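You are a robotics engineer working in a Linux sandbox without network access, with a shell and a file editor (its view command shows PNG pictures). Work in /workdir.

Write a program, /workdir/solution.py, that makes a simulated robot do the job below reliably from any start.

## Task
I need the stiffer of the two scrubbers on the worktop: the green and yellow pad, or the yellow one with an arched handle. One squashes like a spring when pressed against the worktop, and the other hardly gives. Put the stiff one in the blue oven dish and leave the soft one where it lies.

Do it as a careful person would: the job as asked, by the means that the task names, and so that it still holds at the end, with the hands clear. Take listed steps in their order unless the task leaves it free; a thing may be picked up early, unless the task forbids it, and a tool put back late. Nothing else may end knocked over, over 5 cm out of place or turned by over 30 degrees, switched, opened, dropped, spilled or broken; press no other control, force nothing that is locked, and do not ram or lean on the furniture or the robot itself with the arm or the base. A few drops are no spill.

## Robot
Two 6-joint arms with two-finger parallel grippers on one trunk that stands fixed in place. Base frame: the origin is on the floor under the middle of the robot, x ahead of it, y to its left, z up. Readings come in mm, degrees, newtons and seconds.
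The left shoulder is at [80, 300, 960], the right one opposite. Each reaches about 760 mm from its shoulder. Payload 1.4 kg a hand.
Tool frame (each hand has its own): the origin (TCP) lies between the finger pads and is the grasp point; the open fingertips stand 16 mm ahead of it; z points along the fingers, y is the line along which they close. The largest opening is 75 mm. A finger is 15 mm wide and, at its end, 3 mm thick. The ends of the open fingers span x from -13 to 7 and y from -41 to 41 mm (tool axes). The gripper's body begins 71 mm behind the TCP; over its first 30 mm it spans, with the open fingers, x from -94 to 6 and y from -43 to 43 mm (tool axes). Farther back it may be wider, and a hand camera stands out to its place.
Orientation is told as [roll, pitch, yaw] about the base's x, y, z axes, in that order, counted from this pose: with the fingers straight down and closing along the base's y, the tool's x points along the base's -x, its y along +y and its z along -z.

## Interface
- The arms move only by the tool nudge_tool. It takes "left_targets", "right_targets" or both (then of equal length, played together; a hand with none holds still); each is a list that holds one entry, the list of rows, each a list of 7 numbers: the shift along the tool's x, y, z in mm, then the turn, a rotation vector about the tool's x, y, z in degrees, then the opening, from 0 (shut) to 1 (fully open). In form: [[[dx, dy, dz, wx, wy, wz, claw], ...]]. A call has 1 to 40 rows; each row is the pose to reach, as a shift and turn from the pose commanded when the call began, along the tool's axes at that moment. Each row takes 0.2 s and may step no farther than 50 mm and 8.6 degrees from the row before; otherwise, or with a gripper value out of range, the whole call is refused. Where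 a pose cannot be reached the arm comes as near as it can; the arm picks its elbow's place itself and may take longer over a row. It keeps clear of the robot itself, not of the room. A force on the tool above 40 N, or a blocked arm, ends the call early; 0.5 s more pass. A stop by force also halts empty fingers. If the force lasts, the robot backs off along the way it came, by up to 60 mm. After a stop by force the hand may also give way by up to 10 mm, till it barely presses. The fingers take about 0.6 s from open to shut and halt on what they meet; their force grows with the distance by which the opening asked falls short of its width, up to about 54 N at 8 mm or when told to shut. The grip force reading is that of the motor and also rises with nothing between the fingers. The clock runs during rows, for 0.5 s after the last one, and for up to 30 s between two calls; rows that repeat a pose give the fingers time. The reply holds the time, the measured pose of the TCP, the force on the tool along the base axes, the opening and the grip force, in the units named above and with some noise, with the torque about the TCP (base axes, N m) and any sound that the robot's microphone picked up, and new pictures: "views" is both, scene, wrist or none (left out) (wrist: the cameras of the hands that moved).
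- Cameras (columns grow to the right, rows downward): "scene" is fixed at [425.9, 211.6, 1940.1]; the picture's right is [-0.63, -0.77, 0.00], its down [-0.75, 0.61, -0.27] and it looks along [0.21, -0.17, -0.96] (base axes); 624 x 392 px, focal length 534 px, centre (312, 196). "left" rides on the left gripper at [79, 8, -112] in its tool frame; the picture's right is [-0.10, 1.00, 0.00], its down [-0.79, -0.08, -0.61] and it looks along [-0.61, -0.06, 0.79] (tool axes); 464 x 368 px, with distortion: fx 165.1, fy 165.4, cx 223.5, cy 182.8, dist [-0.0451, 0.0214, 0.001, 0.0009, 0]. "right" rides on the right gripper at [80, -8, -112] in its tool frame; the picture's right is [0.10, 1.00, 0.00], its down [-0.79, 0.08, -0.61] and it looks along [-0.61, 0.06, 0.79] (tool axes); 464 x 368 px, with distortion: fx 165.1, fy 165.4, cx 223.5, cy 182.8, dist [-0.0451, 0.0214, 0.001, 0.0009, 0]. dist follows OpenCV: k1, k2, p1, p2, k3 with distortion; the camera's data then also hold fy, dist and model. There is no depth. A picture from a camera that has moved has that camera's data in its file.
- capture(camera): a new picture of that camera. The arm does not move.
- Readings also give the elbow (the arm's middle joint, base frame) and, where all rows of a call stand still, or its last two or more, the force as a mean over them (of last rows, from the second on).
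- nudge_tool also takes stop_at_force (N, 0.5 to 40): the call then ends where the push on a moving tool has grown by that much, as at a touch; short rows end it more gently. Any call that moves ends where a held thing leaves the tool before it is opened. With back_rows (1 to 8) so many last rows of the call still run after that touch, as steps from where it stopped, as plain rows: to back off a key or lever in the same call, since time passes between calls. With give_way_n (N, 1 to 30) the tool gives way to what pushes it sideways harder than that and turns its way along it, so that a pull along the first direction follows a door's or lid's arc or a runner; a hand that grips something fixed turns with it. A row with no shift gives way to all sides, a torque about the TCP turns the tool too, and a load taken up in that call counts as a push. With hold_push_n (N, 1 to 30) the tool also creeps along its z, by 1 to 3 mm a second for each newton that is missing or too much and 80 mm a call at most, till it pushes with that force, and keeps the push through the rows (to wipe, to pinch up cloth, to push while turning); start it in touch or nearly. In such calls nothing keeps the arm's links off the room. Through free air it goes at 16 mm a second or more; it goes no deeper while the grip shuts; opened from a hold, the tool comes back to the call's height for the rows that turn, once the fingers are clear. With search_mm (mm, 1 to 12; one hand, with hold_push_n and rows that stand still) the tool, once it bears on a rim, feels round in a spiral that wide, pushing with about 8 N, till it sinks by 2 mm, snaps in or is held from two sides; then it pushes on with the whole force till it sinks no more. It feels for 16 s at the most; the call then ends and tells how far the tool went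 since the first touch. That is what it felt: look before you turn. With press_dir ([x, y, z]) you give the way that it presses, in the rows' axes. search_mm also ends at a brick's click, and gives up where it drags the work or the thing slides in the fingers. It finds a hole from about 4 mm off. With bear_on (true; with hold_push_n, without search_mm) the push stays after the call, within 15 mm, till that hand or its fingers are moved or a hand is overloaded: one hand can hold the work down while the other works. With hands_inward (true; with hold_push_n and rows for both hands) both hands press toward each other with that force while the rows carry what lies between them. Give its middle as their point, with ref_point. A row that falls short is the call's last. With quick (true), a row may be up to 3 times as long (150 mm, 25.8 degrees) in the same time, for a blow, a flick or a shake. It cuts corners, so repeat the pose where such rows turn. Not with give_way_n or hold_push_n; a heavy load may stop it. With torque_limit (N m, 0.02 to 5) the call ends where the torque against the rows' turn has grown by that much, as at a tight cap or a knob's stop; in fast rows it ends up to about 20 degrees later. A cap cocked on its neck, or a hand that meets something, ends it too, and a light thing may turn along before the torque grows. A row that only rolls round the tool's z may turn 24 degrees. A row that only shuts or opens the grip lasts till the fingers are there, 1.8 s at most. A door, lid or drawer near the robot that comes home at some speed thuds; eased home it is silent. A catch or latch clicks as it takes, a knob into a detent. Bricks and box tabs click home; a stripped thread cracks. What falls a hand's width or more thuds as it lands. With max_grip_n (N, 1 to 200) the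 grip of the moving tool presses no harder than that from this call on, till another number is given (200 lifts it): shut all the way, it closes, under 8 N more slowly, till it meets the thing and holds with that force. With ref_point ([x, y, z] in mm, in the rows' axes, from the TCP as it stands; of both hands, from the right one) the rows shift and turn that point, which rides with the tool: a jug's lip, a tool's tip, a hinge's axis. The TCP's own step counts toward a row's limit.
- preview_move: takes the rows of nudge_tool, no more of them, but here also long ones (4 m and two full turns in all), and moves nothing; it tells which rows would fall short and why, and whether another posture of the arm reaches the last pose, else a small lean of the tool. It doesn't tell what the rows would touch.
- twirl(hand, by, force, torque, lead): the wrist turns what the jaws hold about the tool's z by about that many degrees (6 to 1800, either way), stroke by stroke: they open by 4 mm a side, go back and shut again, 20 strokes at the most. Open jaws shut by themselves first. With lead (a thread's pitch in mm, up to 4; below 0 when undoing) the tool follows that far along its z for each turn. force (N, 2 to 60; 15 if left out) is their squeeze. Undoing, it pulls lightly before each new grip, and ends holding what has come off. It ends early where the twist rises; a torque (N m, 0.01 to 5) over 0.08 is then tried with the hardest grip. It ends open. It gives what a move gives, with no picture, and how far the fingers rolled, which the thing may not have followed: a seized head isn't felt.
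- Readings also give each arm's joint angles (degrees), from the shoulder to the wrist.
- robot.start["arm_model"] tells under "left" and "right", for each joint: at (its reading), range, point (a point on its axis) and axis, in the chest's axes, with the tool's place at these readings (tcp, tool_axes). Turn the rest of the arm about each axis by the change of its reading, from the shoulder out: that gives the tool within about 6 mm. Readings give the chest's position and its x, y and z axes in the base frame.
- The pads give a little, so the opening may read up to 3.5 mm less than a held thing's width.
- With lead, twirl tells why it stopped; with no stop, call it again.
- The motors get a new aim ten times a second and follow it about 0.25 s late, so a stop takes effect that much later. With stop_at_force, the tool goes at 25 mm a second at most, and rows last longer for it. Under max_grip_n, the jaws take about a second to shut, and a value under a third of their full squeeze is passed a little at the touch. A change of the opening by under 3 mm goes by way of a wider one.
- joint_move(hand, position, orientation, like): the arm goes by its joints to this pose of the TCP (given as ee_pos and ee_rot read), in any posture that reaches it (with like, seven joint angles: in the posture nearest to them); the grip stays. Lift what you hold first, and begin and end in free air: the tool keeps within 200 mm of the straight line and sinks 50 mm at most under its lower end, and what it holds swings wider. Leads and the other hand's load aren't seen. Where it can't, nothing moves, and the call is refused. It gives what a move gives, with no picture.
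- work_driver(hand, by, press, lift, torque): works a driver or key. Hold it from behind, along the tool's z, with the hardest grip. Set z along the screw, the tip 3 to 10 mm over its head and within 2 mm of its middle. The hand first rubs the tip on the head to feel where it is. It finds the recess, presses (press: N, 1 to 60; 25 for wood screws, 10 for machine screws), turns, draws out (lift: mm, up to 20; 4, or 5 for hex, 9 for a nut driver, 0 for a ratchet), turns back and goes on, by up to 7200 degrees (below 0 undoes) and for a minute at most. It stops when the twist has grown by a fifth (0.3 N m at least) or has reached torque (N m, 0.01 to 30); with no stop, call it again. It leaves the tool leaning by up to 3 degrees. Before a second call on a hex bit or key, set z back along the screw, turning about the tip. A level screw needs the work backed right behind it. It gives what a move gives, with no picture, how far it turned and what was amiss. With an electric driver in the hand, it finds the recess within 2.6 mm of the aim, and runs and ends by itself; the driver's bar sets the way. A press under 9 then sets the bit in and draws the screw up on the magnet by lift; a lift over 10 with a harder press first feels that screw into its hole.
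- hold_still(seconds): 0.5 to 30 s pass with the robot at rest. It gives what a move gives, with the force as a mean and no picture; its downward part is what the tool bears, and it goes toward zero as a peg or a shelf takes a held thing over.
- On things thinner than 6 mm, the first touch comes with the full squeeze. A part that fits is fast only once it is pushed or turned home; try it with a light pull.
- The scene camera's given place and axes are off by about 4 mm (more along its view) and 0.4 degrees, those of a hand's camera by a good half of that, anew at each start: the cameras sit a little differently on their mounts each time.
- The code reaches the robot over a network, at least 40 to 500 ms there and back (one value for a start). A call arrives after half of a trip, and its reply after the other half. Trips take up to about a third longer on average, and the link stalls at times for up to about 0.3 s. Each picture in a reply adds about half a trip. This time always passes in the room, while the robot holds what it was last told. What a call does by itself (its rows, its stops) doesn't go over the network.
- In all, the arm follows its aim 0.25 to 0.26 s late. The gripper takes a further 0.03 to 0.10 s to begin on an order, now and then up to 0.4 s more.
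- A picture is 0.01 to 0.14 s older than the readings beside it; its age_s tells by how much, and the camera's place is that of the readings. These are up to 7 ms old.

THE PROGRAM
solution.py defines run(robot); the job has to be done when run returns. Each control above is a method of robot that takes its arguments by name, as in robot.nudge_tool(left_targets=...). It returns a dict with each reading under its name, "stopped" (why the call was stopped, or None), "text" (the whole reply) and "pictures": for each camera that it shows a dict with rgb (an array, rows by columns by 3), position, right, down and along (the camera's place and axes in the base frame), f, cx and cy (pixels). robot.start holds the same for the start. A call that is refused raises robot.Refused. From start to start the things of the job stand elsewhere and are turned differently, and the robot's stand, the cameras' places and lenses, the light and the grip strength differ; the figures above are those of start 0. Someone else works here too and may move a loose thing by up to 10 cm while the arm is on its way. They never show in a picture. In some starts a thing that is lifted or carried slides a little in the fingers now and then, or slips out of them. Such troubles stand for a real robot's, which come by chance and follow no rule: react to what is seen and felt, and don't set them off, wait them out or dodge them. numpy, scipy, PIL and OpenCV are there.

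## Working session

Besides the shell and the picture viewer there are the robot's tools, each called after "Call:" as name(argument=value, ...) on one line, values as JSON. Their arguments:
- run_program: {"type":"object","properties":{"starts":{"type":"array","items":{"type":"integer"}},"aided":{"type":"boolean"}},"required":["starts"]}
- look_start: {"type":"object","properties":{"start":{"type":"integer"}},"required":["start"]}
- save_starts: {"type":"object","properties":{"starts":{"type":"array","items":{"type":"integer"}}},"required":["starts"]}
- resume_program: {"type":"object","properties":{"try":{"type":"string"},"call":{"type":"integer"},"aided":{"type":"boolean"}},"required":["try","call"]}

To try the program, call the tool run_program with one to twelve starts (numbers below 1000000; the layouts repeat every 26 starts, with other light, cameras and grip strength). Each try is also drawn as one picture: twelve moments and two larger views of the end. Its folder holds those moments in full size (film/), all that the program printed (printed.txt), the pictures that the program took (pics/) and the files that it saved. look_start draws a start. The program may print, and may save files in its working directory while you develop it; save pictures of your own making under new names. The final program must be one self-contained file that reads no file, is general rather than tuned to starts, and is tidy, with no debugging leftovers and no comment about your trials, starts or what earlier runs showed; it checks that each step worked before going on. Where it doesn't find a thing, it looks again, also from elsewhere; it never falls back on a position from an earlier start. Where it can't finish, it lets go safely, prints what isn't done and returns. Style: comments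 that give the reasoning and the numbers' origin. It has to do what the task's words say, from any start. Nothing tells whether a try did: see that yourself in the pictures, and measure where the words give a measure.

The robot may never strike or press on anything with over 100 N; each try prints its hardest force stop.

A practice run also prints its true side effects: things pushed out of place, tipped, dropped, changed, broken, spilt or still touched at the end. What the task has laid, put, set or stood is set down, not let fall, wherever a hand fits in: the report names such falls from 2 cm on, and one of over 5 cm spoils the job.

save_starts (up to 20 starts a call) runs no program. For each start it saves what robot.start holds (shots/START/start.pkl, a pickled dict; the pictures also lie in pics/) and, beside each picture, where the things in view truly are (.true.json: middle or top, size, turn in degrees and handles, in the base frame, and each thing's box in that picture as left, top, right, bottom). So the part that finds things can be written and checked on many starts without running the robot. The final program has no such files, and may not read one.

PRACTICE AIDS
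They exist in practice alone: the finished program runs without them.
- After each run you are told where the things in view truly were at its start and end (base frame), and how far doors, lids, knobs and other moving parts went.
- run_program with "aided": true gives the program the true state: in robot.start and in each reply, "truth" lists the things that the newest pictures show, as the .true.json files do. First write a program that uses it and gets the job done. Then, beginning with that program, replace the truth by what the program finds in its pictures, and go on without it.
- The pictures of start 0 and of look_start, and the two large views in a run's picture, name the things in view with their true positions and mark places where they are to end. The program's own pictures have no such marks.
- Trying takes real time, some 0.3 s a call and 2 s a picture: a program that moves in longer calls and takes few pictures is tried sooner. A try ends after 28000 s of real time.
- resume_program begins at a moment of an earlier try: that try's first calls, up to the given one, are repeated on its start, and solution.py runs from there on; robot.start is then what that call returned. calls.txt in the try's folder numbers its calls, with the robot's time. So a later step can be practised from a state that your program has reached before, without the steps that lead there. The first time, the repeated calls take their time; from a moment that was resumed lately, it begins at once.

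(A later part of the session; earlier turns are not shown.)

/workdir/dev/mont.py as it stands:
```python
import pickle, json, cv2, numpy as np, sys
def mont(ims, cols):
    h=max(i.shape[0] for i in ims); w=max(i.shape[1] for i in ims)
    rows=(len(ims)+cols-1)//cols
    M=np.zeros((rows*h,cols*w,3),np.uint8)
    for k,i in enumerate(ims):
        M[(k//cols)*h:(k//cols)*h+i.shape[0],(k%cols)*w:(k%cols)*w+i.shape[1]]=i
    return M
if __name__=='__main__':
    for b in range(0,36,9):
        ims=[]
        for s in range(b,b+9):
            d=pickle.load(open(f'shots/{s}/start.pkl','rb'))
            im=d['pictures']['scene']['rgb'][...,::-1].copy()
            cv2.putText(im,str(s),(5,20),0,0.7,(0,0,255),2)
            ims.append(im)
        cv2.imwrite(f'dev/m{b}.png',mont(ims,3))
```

View /workdir/dev/m0.png

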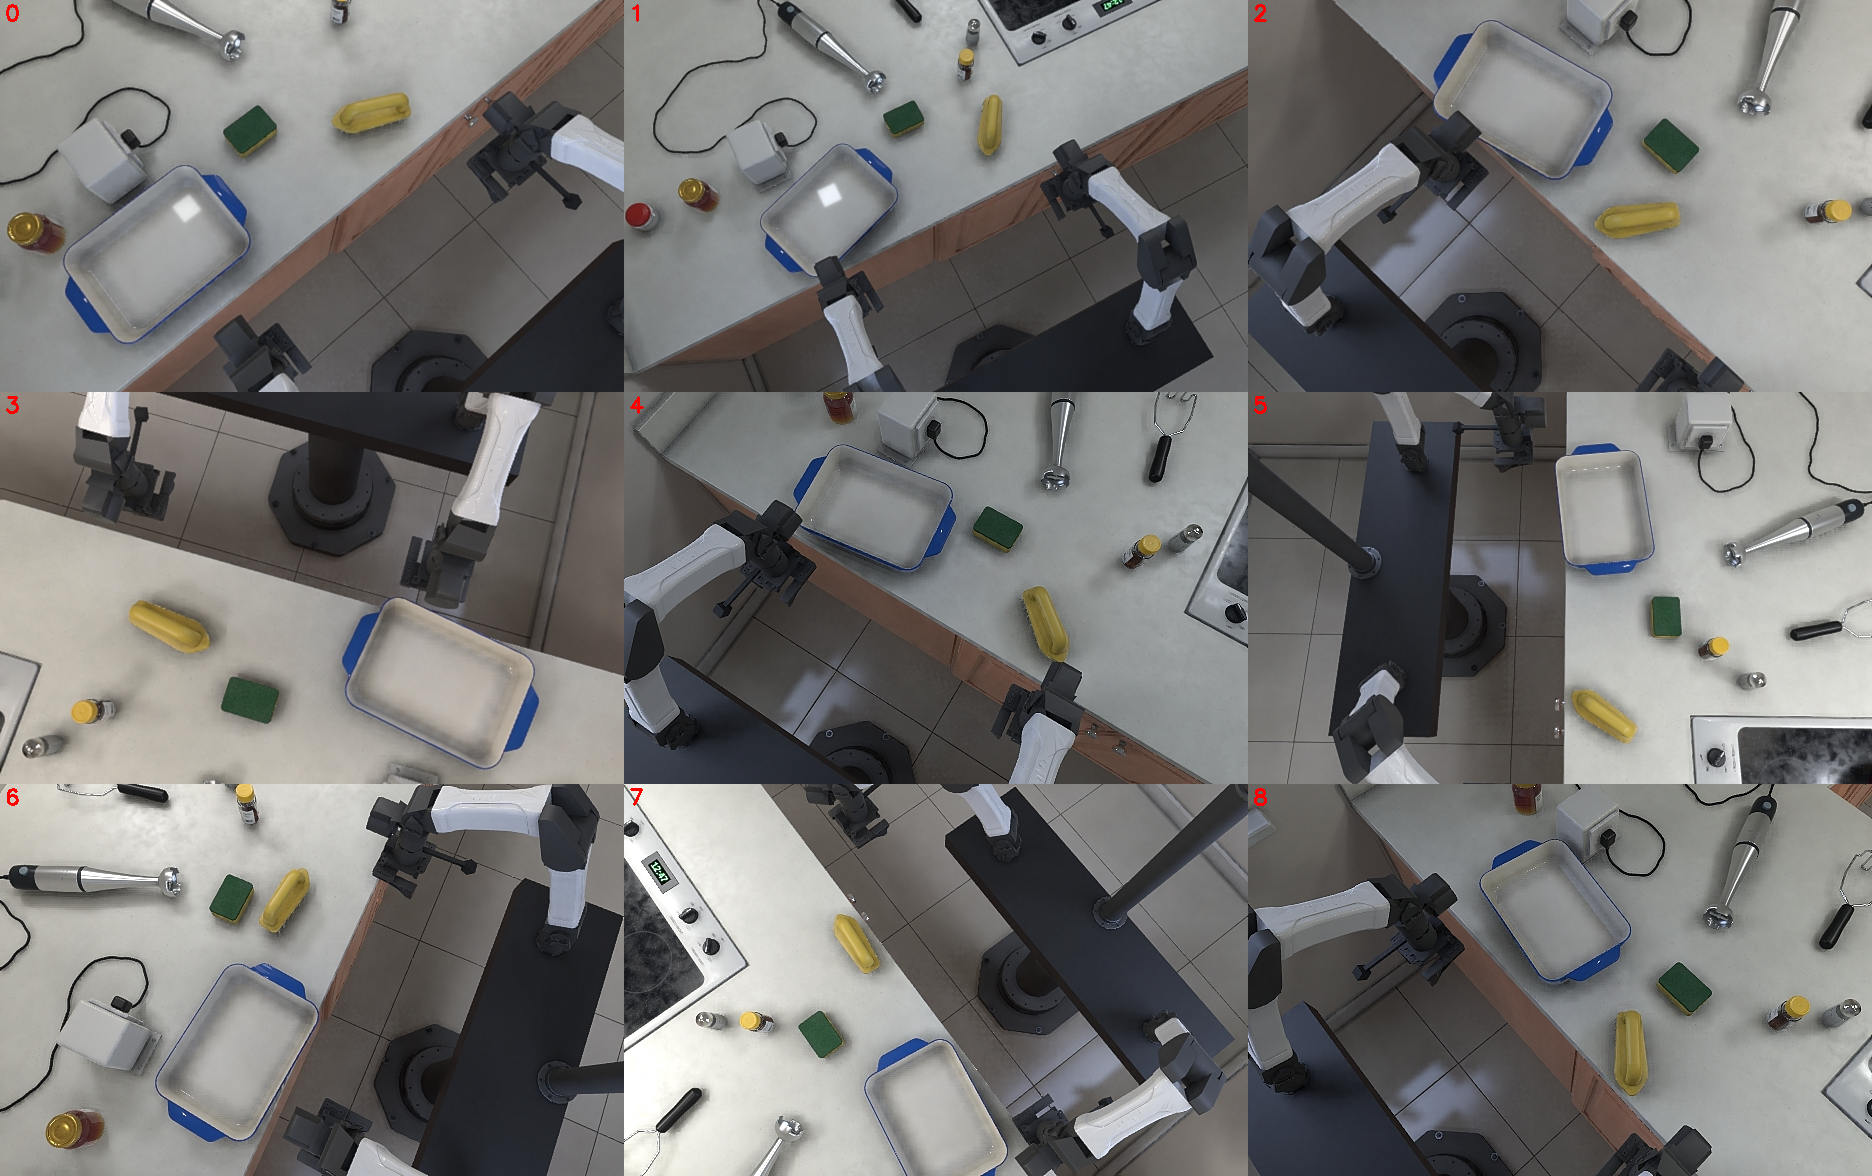

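View /workdir/dev/m9.png

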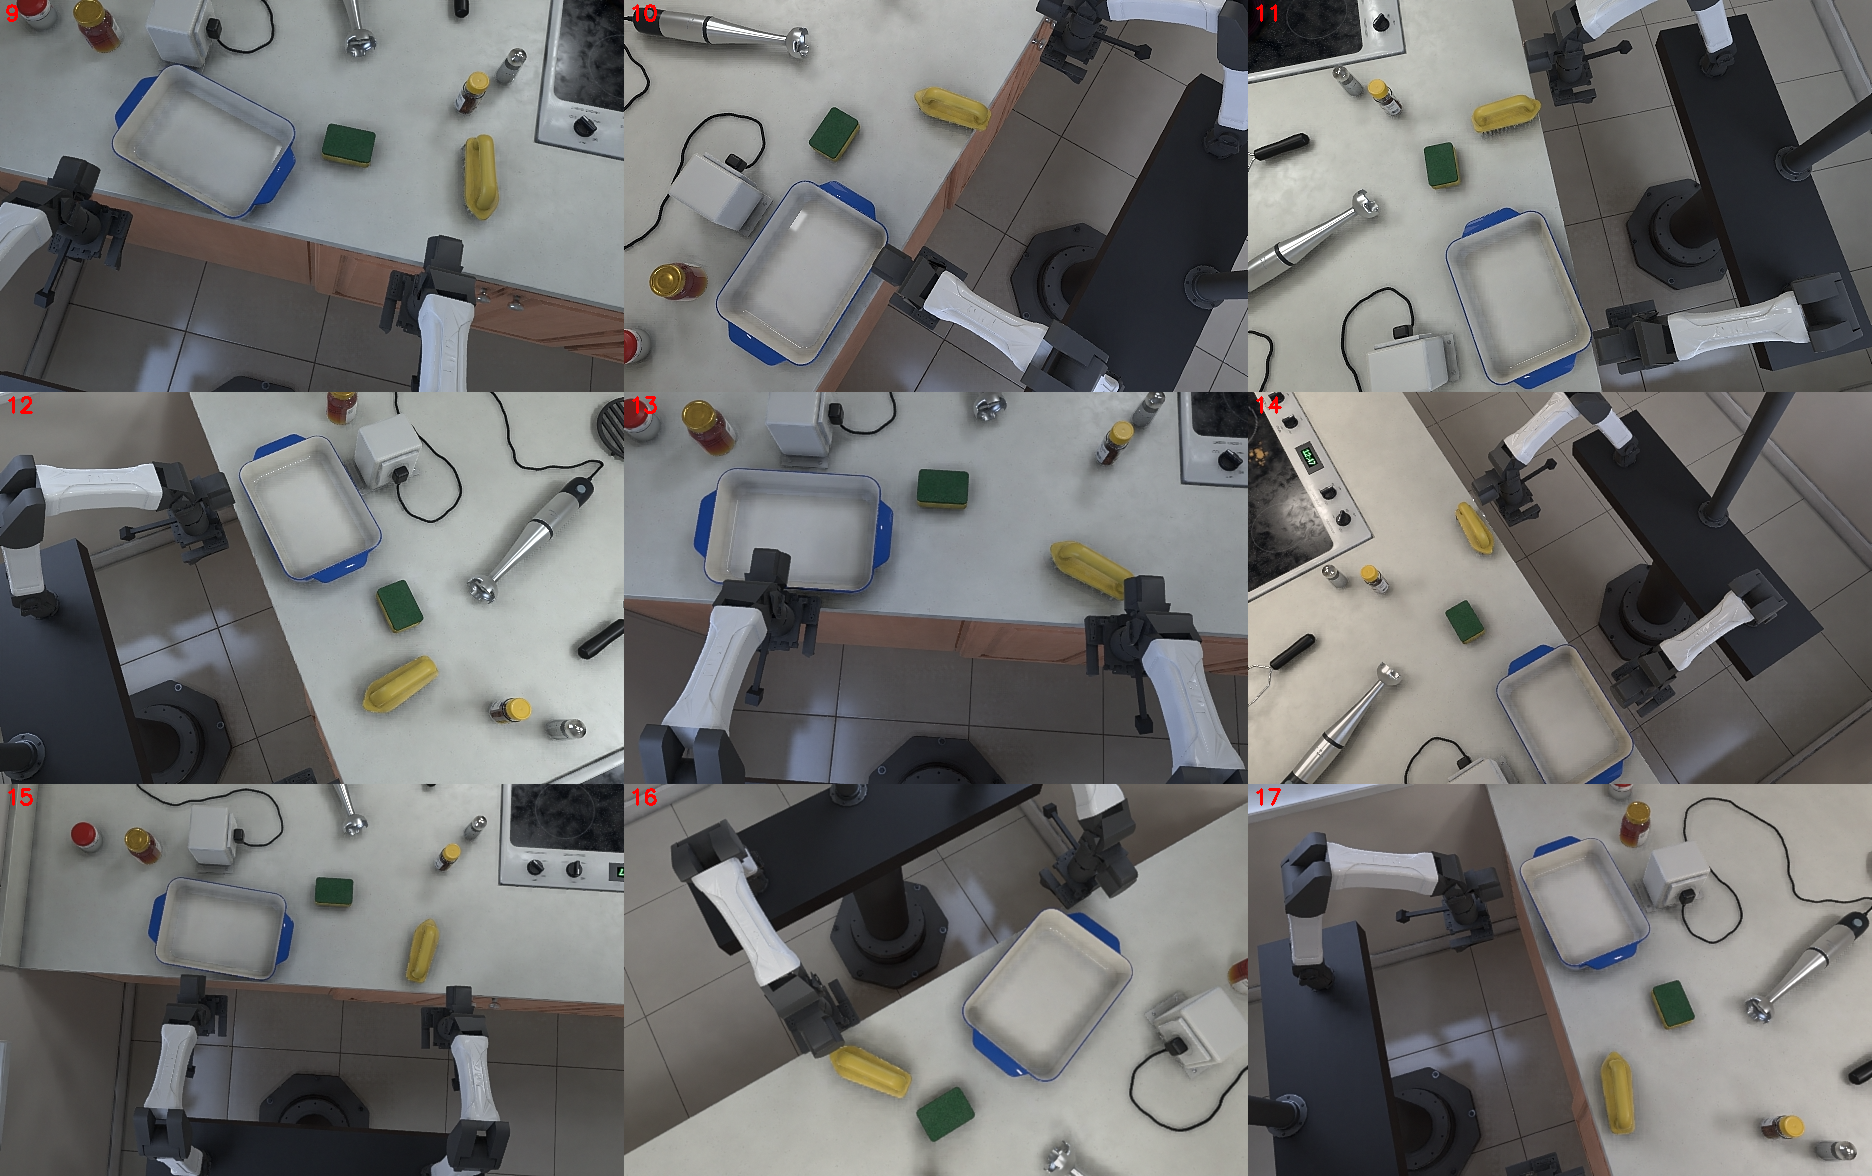

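View /workdir/dev/m18.png

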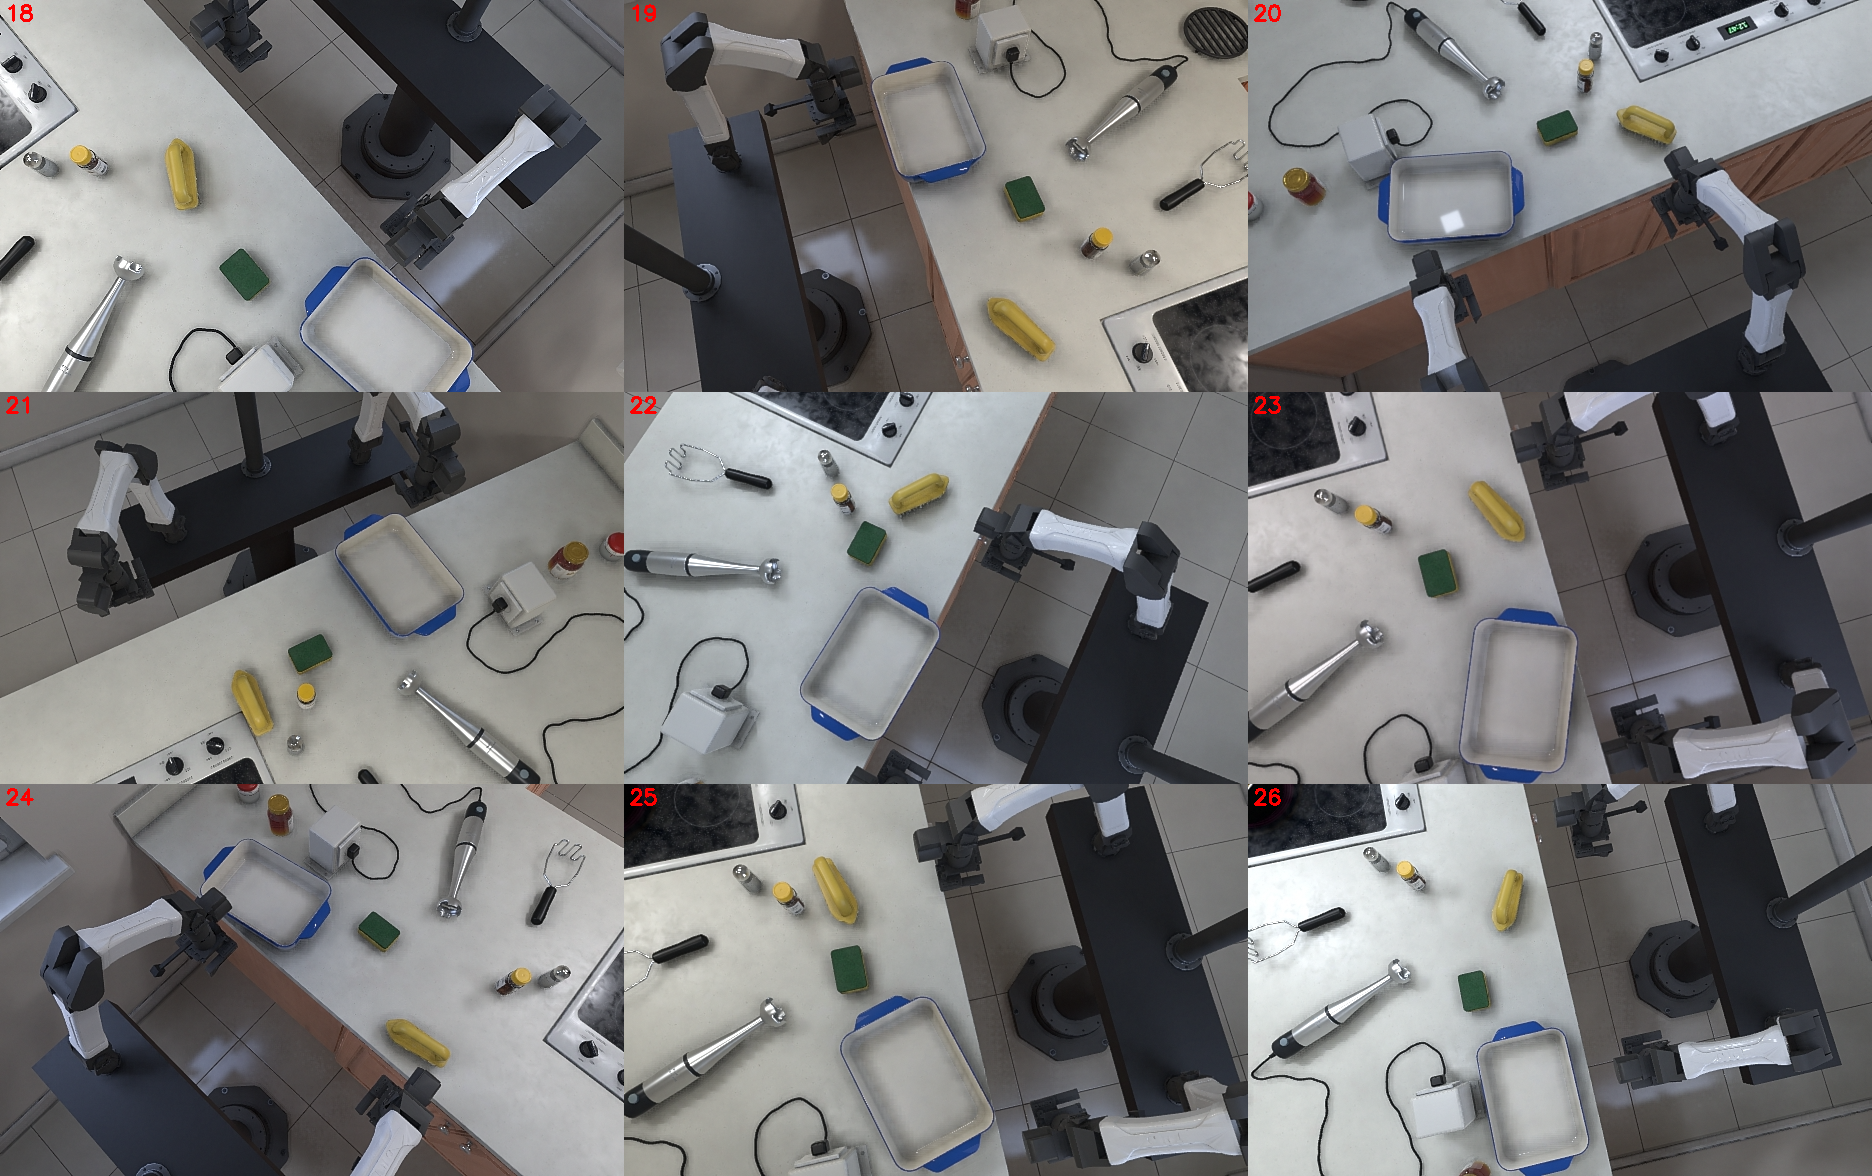

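```bash
cd /workdir; python3 - <<'E'
import json,pickle,numpy as np,cv2,sys
sys.path.insert(0,'dev')
from mont import mont
names={}
for s in range(40):
    for c in('scene','left','right'):
        for x in json.load(open(f'/workdir/shots/{s}/pics/000_{c}.true.json'))['things']:
            names.setdefault(x['name'],(s,c,x))
for k,v in names.items(): print(v)
ims=[]
for s in [0,2,3,9,10,11,20,22,24,4,12,27]:
    d=pickle.load(open(f'/workdir/shots/{s}/start.pkl','rb'))
    t=json.load(open(f'/workdir/shots/{s}/pics/000_scene.true.json'))['things'][0]
    b=t['box'];cx,cy=(b[0]+b[2])//2,(b[1]+b[3])//2
    im=cv2.getRectSubPix(d['pictures']['scene']['rgb'][...,::-1].copy(),(100,100),(cx,cy))
    ims.append(cv2.resize(im,None,fx=4,fy=4,interpolation=cv2.INTER_CUBIC))
cv2.imwrite('dev/a.png',mont(ims,4))
E
```

```text
(0, 'scene', {'name': 'scrubbing brush', 'centre': [690.0, -169.0, 952.0], 'size': [163.0, 63.0, 84.0], 'yaw': 64.0, 'tilt': 0, 'foot_top_z': [910.0, 994.0], 'handles': [[685.0, -177.0, 985.0]], 'box': [332, 93, 411, 136]})
(0, 'scene', {'name': 'baking dish', 'top': [727.0, 324.0, 916.0], 'size': [256.0, 176.0], 'yaw': 91.0})
(0, 'scene', {'name': 'oven dish', 'centre': [727.0, 324.0, 940.0], 'size': [350.0, 220.0, 60.0], 'yaw': 91.0, 'tilt': 0, 'foot_top_z': [910.0, 970.0], 'handles': [[728.0, 157.0, 966.0], [726.0, 491.0, 966.0]], 'box': [63, 165, 251, 344]})
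(1, 'scene', {'name': 'pantry cupboard left door', 'centre': [544.0, -189.0, 483.0], 'handles': [[513.0, -351.0, 782.0]], 'moves': 'turns', 'axis': [0.0, 0.0, -1.0], 'pivot': [537.0, 5.0, 0.0], 'now': 0.0, 'shut_open': [0.0, 100.0], 'box': [315, 164, 436, 262]})
(6, 'scene', {'name': 'spice jar', 'centre': [815.0, -280.0, 960.0], 'size': [43.0, 43.0, 100.0], 'yaw': 110.0, 'tilt': 0, 'foot_top_z': [910.0, 1010.0], 'box': [237, 12, 260, 42]})
(6, 'scene', {'name': 'sponge', 'centre': [755.0, -70.0, 926.0], 'corners': [[725.0, -25.0, 913.0], [725.0, -115.0, 913.0], [785.0, -115.0, 913.0], [785.0, -25.0, 939.0]], 'top_z': 942.0, 'box': [209, 90, 254, 141]})
(6, 'scene', {'name': 'lid', 'centre': [815.0, -280.0, 1004.0], 'size': [39.0, 39.0, 18.0], 'yaw': 110.0, 'tilt': 0, 'foot_top_z': [995.0, 1013.0], 'box': [236, 0, 255, 19]})
(7, 'scene', {'name': 'honey jar', 'centre': [800.0, 480.0, 958.0], 'size': [70.0, 70.0, 96.0], 'yaw': 90.0, 'tilt': 0, 'foot_top_z': [910.0, 1006.0]})
(13, 'scene', {'name': 'blender plug', 'centre': [830.0, 247.0, 978.0], 'size': [30.0, 47.0, 43.0], 'yaw': 0.0, 'tilt': 90, 'foot_top_z': [955.0, 1002.0], 'box': [204, 11, 220, 33]})
(19, 'scene', {'name': 'pantry cupboard right door', 'centre': [494.0, -581.0, 483.0], 'handles': [[463.0, -419.0, 782.0]], 'moves': 'turns', 'axis': [0.0, 0.0, 1.0], 'pivot': [487.0, -775.0, 0.0], 'now': 0.0, 'shut_open': [0.0, 100.0], 'box': [338, 375, 357, 392]})
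(21, 'scene', {'name': 'front right burner knob', 'centre': [667.0, -415.0, 926.0], 'handles': [[667.0, -415.0, 934.0]], 'moves': 'turns', 'axis': [0.0, 0.0, 1.0], 'pivot': [667.0, -415.0, 920.0], 'now': 230.0, 'shut_open': [0.0, 245.0], 'box': [206, 345, 224, 363]})
(21, 'scene', {'name': 'back right burner knob', 'centre': [667.0, -515.0, 926.0], 'handles': [[667.0, -515.0, 934.0]], 'moves': 'turns', 'axis': [0.0, 0.0, 1.0], 'pivot': [667.0, -515.0, 920.0], 'now': 0.0, 'shut_open': [0.0, 245.0], 'box': [165, 365, 184, 384]})
```

View /workdir/dev/a.png

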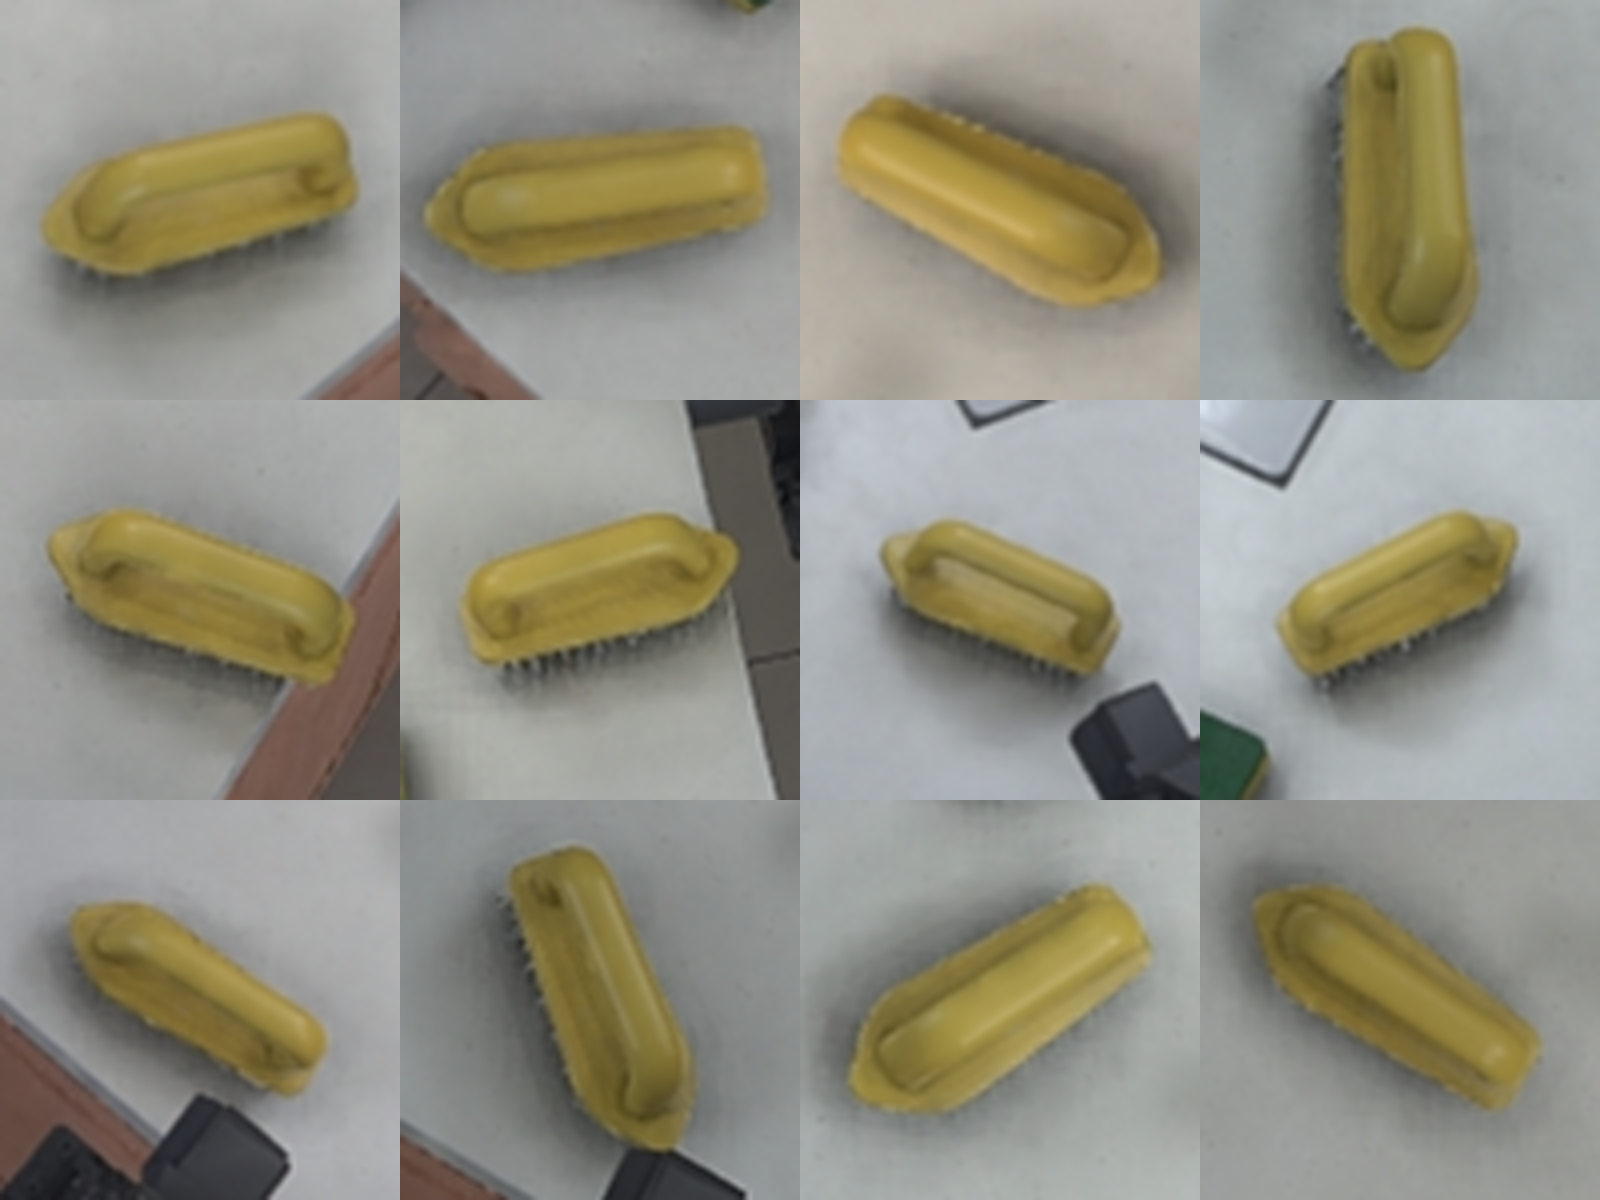

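```bash
cd /workdir; cat > dev/kin.py <<'E'
import numpy as np
from scipy.spatial.transform import Rotation as Rot
DOWN = np.diag([-1.0, 1.0, -1.0])
def rot_of(rpy): return Rot.from_euler('xyz', rpy, degrees=True).as_matrix() @ DOWN
def rpy_of(R): return Rot.from_matrix(R @ DOWN).as_euler('xyz', degrees=True)
def fk(model, chest, q):
    R=np.eye(3); t=np.zeros(3); pts=[]
    for a,p,q0,qq in zip(model['axis'],model['point'],model['at'],q):
        a=np.array(a,float);p=np.array(p,float)
        pts.append(R@p+t+chest)
        if np.linalg.norm(a)<.5: continue
        Q=Rot.from_rotvec(a/np.linalg.norm(a)*np.radians(qq-q0)).as_matrix()
        t=t+R@(p-Q@p); R=R@Q
    return R@np.array(model['tcp'])+t+chest, R@np.array(model['tool_axes']).T, np.array(pts)
L1,L2,L4=264.0,252.2,74.0
WRIST=np.array([-44.3,0,-166.3])
def ik(hand,p,R):
    """p (...,3), R (...,3,3) -> joint angles (...,6) in readings, stretch"""
    s=1.0 if hand=='left' else -1.0
    W=p+R@WRIST
    d=W-np.array([60,300*s,960.])
    az=np.arctan2(d[...,1],d[...,0]); r=np.hypot(d[...,0],d[...,1])-20; h=d[...,2]
    e=np.stack([np.cos(az),np.sin(az),0*az],-1); n=np.stack([-np.sin(az),np.cos(az),0*az],-1)
    z=R[...,2]; x=R[...,0]
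    ze=(z*e).sum(-1); zn=(z*n).sum(-1)
    tilt=np.arctan2(ze,-z[...,2])
    side=np.arcsin(np.clip(zn,-1,1))
    a5=-np.cos(tilt)[...,None]*e-np.sin(tilt)[...,None]*np.array([0,0,1.])
    roll=np.arctan2((np.cross(a5,x)*z).sum(-1),(a5*x).sum(-1))
    r4=r-L4*np.sin(tilt); h4=h+L4*np.cos(tilt)
    D=np.hypot(r4,h4)
    inner=np.arccos(np.clip((L1*L1+L2*L2-D*D)/(2*L1*L2),-1,1))
    up=np.arctan2(r4,h4)-np.arccos(np.clip((L1*L1+D*D-L2*L2)/(2*L1*D),-1,1))
    fore=up+np.pi-inner
    return np.degrees(np.stack([az,up,inner,np.pi-tilt-fore,side,roll],-1)),D
def tool(az,tilt,roll):
    """z leans by tilt from straight down toward azimuth az; roll about z"""
    a=np.stack(np.broadcast_arrays(az,-np.asarray(tilt,float),-np.asarray(roll,float)),-1)
    return (Rot.from_euler('ZYZ',a.reshape(-1,3),degrees=True).as_matrix()@DOWN).reshape(a.shape[:-1]+(3,3))
E
python3 - <<'E'
import sys,pickle,json,numpy as np
sys.path.insert(0,'/workdir/dev')
from kin import *
np.set_printoptions(precision=1,suppress=True,linewidth=200)
for s in (0,5,21):
  d=pickle.load(open(f'/workdir/shots/{s}/start.pkl','rb'))
  for h in('left','right'):
    m=d['arm_model'][h]
    print(d[h+'_joint angles'],ik(h,np.array(d[h+'_ee_pos']),rot_of(d[h+'_ee_rot'])))
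    q=np.array(m['at'])+[10,20,0,-30,-20,15,25]
    p,R,_=fk(m,np.array([0,0,960.]),q); print('  ',q,ik(h,p,R))
E
```

```text
[0.3, 26.7, 0.0, 93.3, 60.1, 89.9, -0.2] (array([ -0.3,  26.8, 100.5,  73.8,  -0.1,   0.2]), np.float64(397.00319714184764))
   [ 10.3  46.7   0.   63.3  40.1 104.8  24.8] (array([-10.3,  46.8, 130.7,  54. ,  14.9, -24.8]), np.float64(469.0960933312643))
[-0.2, 26.8, 0.0, 93.4, 59.9, 90.3, -0.3] (array([ -0.2,  26.8, 100.5,  73.7,  -0.3,  -0.3]), np.float64(396.97616476187784))
   [  9.8  46.8   0.   63.3  39.9 105.3  24.7] (array([  9.8,  46.8, 130.6,  53.7, -15.3,  24.7]), np.float64(468.90501282647244))
[-0.2, 7.3, 0.0, 117.5, 55.8, 89.7, -0.3] (array([ 0.2,  7.3, 76.3, 69.5, -0.3,  0.3]), np.float64(319.07400472168143))
   [  9.8  27.3   0.   87.5  35.8 104.7  24.6] (array([ -9.7,  27.3, 106.4,  49.6,  14.7, -24.6]), np.float64(413.4128420192113))
[-47.8, 26.3, 0.0, 93.1, 59.8, 90.4, -47.6] (array([-47.7,  26.3, 100.7,  73.6,  -0.5, -47.5]), np.float64(397.59526650679754))
   [-37.8  46.3   0.   63.1  39.8 105.4 -22.6] (array([-37.8,  46.4, 130.9,  53.7, -15.4, -22.6]), np.float64(469.48137069640217))
[0.3, 4.7, 0.0, 87.4, 87.6, 90.3, -0.3] (array([ -0.2,   4.7, 106.4, 101.4,   0.3,   0.3]), np.float64(413.4561143177068))
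   [ 10.3  24.7   0.   57.4  67.6 105.3  24.7] (array([-10.3,  24.8, 136.6,  81.5,  15.3, -24.7]), np.float64(479.57065558279555))
[-36.2, 1.3, 0.0, 90.7, 87.6, 90.6, -35.9] (array([-36.2,   1.4, 103.1, 101.3,  -0.6, -35.9]), np.float64(404.2142159960387))
   [-26.2  21.3   0.   60.7  67.6 105.6 -10.9] (array([-26.2,  21.4, 133.2,  81.4, -15.6, -10.9]), np.float64(473.8047243704426))
```

```bash
cd /workdir; cat > dev/base.py <<'E'
import pickle
class Bot:
    def __init__(s,robot):
        s.r=robot; s.last=robot.start; s.log=[('start',None,robot.start)]
        s.cmd={h:s.pose(h) for h in('left','right')}; s.claw={'left':1.0,'right':1.0}
    def pose(s,h): return np.array(s.last[h+'_ee_pos'],float),rot_of(s.last[h+'_ee_rot'])
    def rec(s,tag,rep,h=None):
        if 'left_ee_pos' in rep: s.last=rep
        s.log.append((tag,{k:(v[0].copy(),v[1].copy()) for k,v in s.cmd.items()},rep))
        if h:
            p,R=s.pose(h); c=s.cmd[h]
            print(tag,'t',rep['time_s'],'pos',p,'d',np.round(p-c[0],1),'dr',np.round(Rot.from_matrix(R@c[1].T).as_rotvec(degrees=True),1),'F',rep[h+'_ft_force'],'M',rep[h+'_moment'],'w',rep[h+'_gripper_width'],rep[h+'_finger_force'],rep['stopped'])
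        return rep
    def go(s,h,p,R=None,claw=None,step=30,astep=6,hold=0,tag='go',**kw):
        p0,R0=s.cmd[h]; p=np.array(p,float); R=R0 if R is None else R
        if claw is not None: s.claw[h]=claw
        w=Rot.from_matrix(R0.T@R).as_rotvec(degrees=True); d=R0.T@(p-p0)
        n=int(max(1,np.ceil(np.linalg.norm(d)/step),np.ceil(np.linalg.norm(w)/astep)))
        rows=[[*map(float,d*k/n),*map(float,w*k/n),s.claw[h]] for k in range(1,n+1)]
        rows+=[rows[-1]]*hold
        rep=s.r.nudge_tool(**{h+'_targets':[rows]},**kw)
        s.cmd[h]=(p,R)
        s.rec(tag,rep,h)
        if rep['stopped']: s.cmd[h]=s.pose(h)
        return rep
    def save(s): pickle.dump(s.log,open('log.pkl','wb'))
E
cat > dev/e1.py <<'E'
def run(robot):
    b=Bot(robot); h='right'
    p,R=b.pose(h)
    b.go(h,p+[0,0,120],tool(0,10,0))
    b.go(h,[450,-250,1150],tool(10,45,0),views='both')
    b.go(h,[520,-100,1450],tool(25,90,0),views='both')
    b.go(h,[520,-100,1450],tool(25,90,90),views='both')
    b.go(h,[520,-100,1450],tool(25,90,90),claw=0,views='both')
    b.go(h,[520,-100,1450],tool(25,90,-45),claw=1)
    b.go(h,[520,-100,1450],tool(25,90,-90),views='both')
    b.go(h,[520,-120,1120],tool(25,45,0),views='both')
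    b.go(h,[560,-80,1080],tool(25,45,0),views='both')
    b.go(h,[560,-80,1080],tool(25,45,60),views='both')
    b.go(h,[560,-80,1080],tool(25,45,-60),views='both')
    r=b.go(h,[590,-60,1050],tool(25,50,0),views='both')
    print(r['text']); print(r.keys())
    r=robot.capture(camera='right'); print(r.keys(), r['text'])
    r=robot.preview_move(right_targets=[[[0,0,200,0,0,0,1]]]); print(r.keys(), r['text'])
    b.save()
E
cat dev/kin.py dev/base.py dev/e1.py > solution.py
```

```text
(no output)
```

Call:
run_program(starts=[2], aided=true)

```text
start 2: the program ran to its end; ended at 35 s after 14 calls; force stops 0; side effects: none; picture: runs/003_start2/film.png
truly, at the start (base frame, mm): scrubbing brush middle [617.0, -31.0, 952.0], turned 141.0 degrees; baking dish top [635.0, 285.0, 916.0], turned -77.0 degrees; oven dish middle [635.0, 285.0, 940.0], turned -77.0 degrees; pantry cupboard left door middle [544.0, -239.0, 483.0], turned to 0.0 degrees (shut 0.0, open 100.0)
truly, at the end (base frame, mm): scrubbing brush middle [617.0, -31.0, 952.0], turned 141.0 degrees; baking dish top [635.0, 285.0, 916.0], turned -77.0 degrees; oven dish middle [635.0, 285.0, 940.0], turned -77.0 degrees; sponge middle [770.0, 17.0, 926.0]; pantry cupboard left door middle [544.0, -239.0, 483.0], turned to 0.0 degrees (shut 0.0, open 100.0)
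truly, parts that move: pantry cupboard left door turns from 0 (shut) to 100 (open) degrees: 0 at the start, 0 to 0 on the way, 0 at the end
.2 -7.3] F [5.4, 2.8, 7.5] M [-0.09, 0.01, 0.04] w 75.0 0.0 None
go t 10.8 pos [ 484.6 -178.1 1286.3] d [ -35.4  -78.1 -163.7] dr [-7.5 23.4 -7.5] F [2.8, -0.6, 2.4] M [-0.04, 0.04, 0.0] w 0.0 36.0 None
go t 16.4 pos [ 483.5 -180.4 1285.2] d [ -36.5  -80.4 -164.8] dr [-7.3 23.6 -7.6] F [2.2, 0.0, 1.2] M [0.02, 0.02, 0.03] w 74.9 0.1 None
go t 18.6 pos [ 484.6 -179.6 1286.6] d [ -35.4  -79.6 -163.4] dr [-7.1 23.4 -7.7] F [4.7, 0.5, 6.9] M [0.04, 0.11, 0.02] w 74.9 0.0 None
go t 22.8 pos [ 351.2 -231.   991.1] d [-168.8 -111.  -128.9] dr [-7.9 22.9 -7.1] F [3.3, 1.3, 2.1] M [-0.04, 0.03, 0.03] w 74.9 0.0 None
go t 24.1 pos [ 376.2 -202.1  938.1] d [-183.8 -122.1 -141.9] dr [-6.8 22.4 -7.2] F [-3.1, -1.8, 0.4] M [-0.01, 0.1, 0.05] w 74.9 0.0 None
go t 27.1 pos [ 377.  -199.6  931.3] d [-183.  -119.6 -148.7] dr [-7.7 23.2 -7.2] F [1.5, 0.6, 0.1] M [-0.04, 0.02, 0.11] w 74.9 0.1 None
go t 31.9 pos [ 376.5 -202.1  931.8] d [-183.5 -122.1 -148.2] dr [-7.  23.4 -7.9] F [4.4, 0.3, 2.3] M [0.02, 0.13, 0.01] w 74.9 0.1 None
go t 34.8 pos [ 394.8 -188.3  894.5] d [-195.2 -128.3 -155.5] dr [-7.5 22.2 -7. ] F [-0.9, 0.3, 0.6] M [-0.06, 0.1, 0.0] w 74.9 0.1 None
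time_s: 34.8
left_ee_pos: [397.6, 297.8, 885.5]
left_ee_rot: [-0.3, -0.2, -0.5]
left_ft_force: [-0.1, 0.3, -0.4]
left_moment: [-0.03, -0.01, 0.0]
left_gripper_width: 74.8
left_finger_force: 0.1
left_joint angles: [0.2, 26.6, 0.0, 93.3, 59.9, 89.7, -0.2]
left_elbow: [196.4, 300.2, 1195.3]
right_ee_pos: [394.8, -188.3, 894.5]
right_ee_rot: [1.3, -26.6, 17.1]
right_ft_force: [-0.9, 0.3, 0.6]
right_moment: [-0.06, 0.1, 0.0]
right_gripper_width: 74.9
right_finger_force: 0.1
right_joint angles: [17.9, 6.6, 0.0, 118.8, 28.0, 89.1, 0.8]
right_elbow: [108.7, -283.1, 1220.7]
right joints allow a turn about the tool's z of: [120.0, -120.0]
chest position: [0.1, 0.0, 959.8]
chest axes: [[1.0, 0.0, 0.0], [0.0, 1.0, 0.0], [0.0, 0.0, 1.0]]
dict_keys(['stopped', 'text', 'time_s', 'left_ee_pos', 'left_ee_rot', 'left_ft_force', 'left_moment', 'left_gripper_width', 'left_finger_force', 'left_joint angles', 'left_elbow', 'right_ee_pos', 'right_ee_rot', 'right_ft_force', 'right_moment', 'right_gripper_width', 'right_finger_force', 'right_joint angles', 'right_elbow', "right joints allow a turn about the tool's z of", 'chest position', 'chest axes', 'truth', 'pictures'])
dict_keys(['stopped', 'text', 'taken', 'truth', 'pictures']) taken
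dict_keys(['stopped', 'text', 'every row is in reach', 'truth', 'pictures']) every row is in reach
```

```bash
cd /workdir; ls runs/003_start2 runs/003_start2/pics | head -60; head -8 runs/003_start2/printed.txt; cat runs/003_start2/calls.txt | cut -c1-200; python3 - <<'E'
import pickle
L=pickle.load(open('/workdir/runs/003_start2/log.pkl','rb'))
print([l for l in L[3][2]['text'].split('\n') if 'left' not in l])
E
```

```text
runs/003_start2:
calls.txt
film
film.png
log.pkl
pics
printed.txt
solution.py

runs/003_start2/pics:
000_left.json
000_left.png
000_right.json
000_right.png
000_scene.json
000_scene.png
002_right.json
002_right.png
002_scene.json
002_scene.png
003_right.json
003_right.png
003_scene.json
003_scene.png
004_right.json
004_right.png
004_scene.json
004_scene.png
005_right.json
005_right.png
005_scene.json
005_scene.png
008_right.json
008_right.png
008_scene.json
008_scene.png
009_right.json
009_right.png
009_scene.json
009_scene.png
010_right.json
010_right.png
010_scene.json
010_scene.png
011_right.json
011_right.png
011_scene.json
011_scene.png
012_right.json
012_right.png
012_scene.json
012_scene.png
013_right.json
013_right.png
013_scene.json
013_scene.png
014_right.json
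014_right.png
go t 1.6 pos [ 395.  -298.7 1000.4] d [ 1.2  0.1 -4.3] dr [0.2 0.9 0.2] F [-2.4, -0.8, -4.2] M [0.04, -0.1, 0.03] w 75.0 0.1 None
go t 3.6 pos [ 450.1 -250.5 1143.9] d [ 0.1 -0.5 -6.1] dr [ 0.   1.1 -0.7] F [4.3, 0.6, 2.5] M [-0.02, 0.09, -0.06] w 75.0 0.1 None
go t 5.6 pos [ 483.6 -182.1 1293.8] d [ -36.4  -82.1 -156.2] dr [-7.  22.  -7.7] F [-2.0, -1.7, -2.2] M [-0.02, -0.16, 0.03] w 75.0 0.1 None
go t 9.5 pos [ 484.4 -177.9 1286.4] d [ -35.6  -77.9 -163.6] dr [-7.6 23.2 -7.3] F [5.4, 2.8, 7.5] M [-0.09, 0.01, 0.04] w 75.0 0.0 None
go t 10.8 pos [ 484.6 -178.1 1286.3] d [ -35.4  -78.1 -163.7] dr [-7.5 23.4 -7.5] F [2.8, -0.6, 2.4] M [-0.04, 0.04, 0.0] w 0.0 36.0 None
go t 16.4 pos [ 483.5 -180.4 1285.2] d [ -36.5  -80.4 -164.8] dr [-7.3 23.6 -7.6] F [2.2, 0.0, 1.2] M [0.02, 0.02, 0.03] w 74.9 0.1 None
go t 18.6 pos [ 484.6 -179.6 1286.6] d [ -35.4  -79.6 -163.4] dr [-7.1 23.4 -7.7] F [4.7, 0.5, 6.9] M [0.04, 0.11, 0.02] w 74.9 0.0 None
go t 22.8 pos [ 351.2 -231.   991.1] d [-168.8 -111.  -128.9] dr [-7.9 22.9 -7.1] F [3.3, 1.3, 2.1] M [-0.04, 0.03, 0.03] w 74.9 0.0 None
1 1.6 s nudge_tool
2 3.6 s nudge_tool
3 5.6 s nudge_tool
4 9.5 s nudge_tool
5 10.8 s nudge_tool
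6 16.4 s nudge_tool
7 18.6 s nudge_tool
8 22.8 s nudge_tool
9 24.1 s nudge_tool
10 27.1 s nudge_tool
11 31.9 s nudge_tool
12 34.8 s nudge_tool
13 35.1 s capture
14 35.2 s preview_move
['time_s: 5.6', 'right_ee_pos: [483.6, -182.1, 1293.8]', 'right_ee_rot: [3.6, -66.9, 13.6]', 'right_ft_force: [-2.0, -1.7, -2.2]', 'right_moment: [-0.02, -0.16, 0.03]', 'right_gripper_width: 75.0', 'right_finger_force: 0.1', 'right_joint angles: [14.5, 22.6, 0.0, 18.1, 72.4, 87.2, 0.3]', 'right_elbow: [180.0, -272.9, 1205.6]', "right hand out of reach, approached as far as the arm can: row 6 (row 6: the arm can't take that pose from this posture; short by 11.0 mm and 1.0 degrees)", "right joints allow a turn about the tool's z of: [20.0, -20.0]", 'chest position: [0.1, 0.0, 959.8]', 'chest axes: [[1.0, 0.0, 0.0], [0.0, 1.0, 0.0], [0.0, 0.0, 1.0]]']
```

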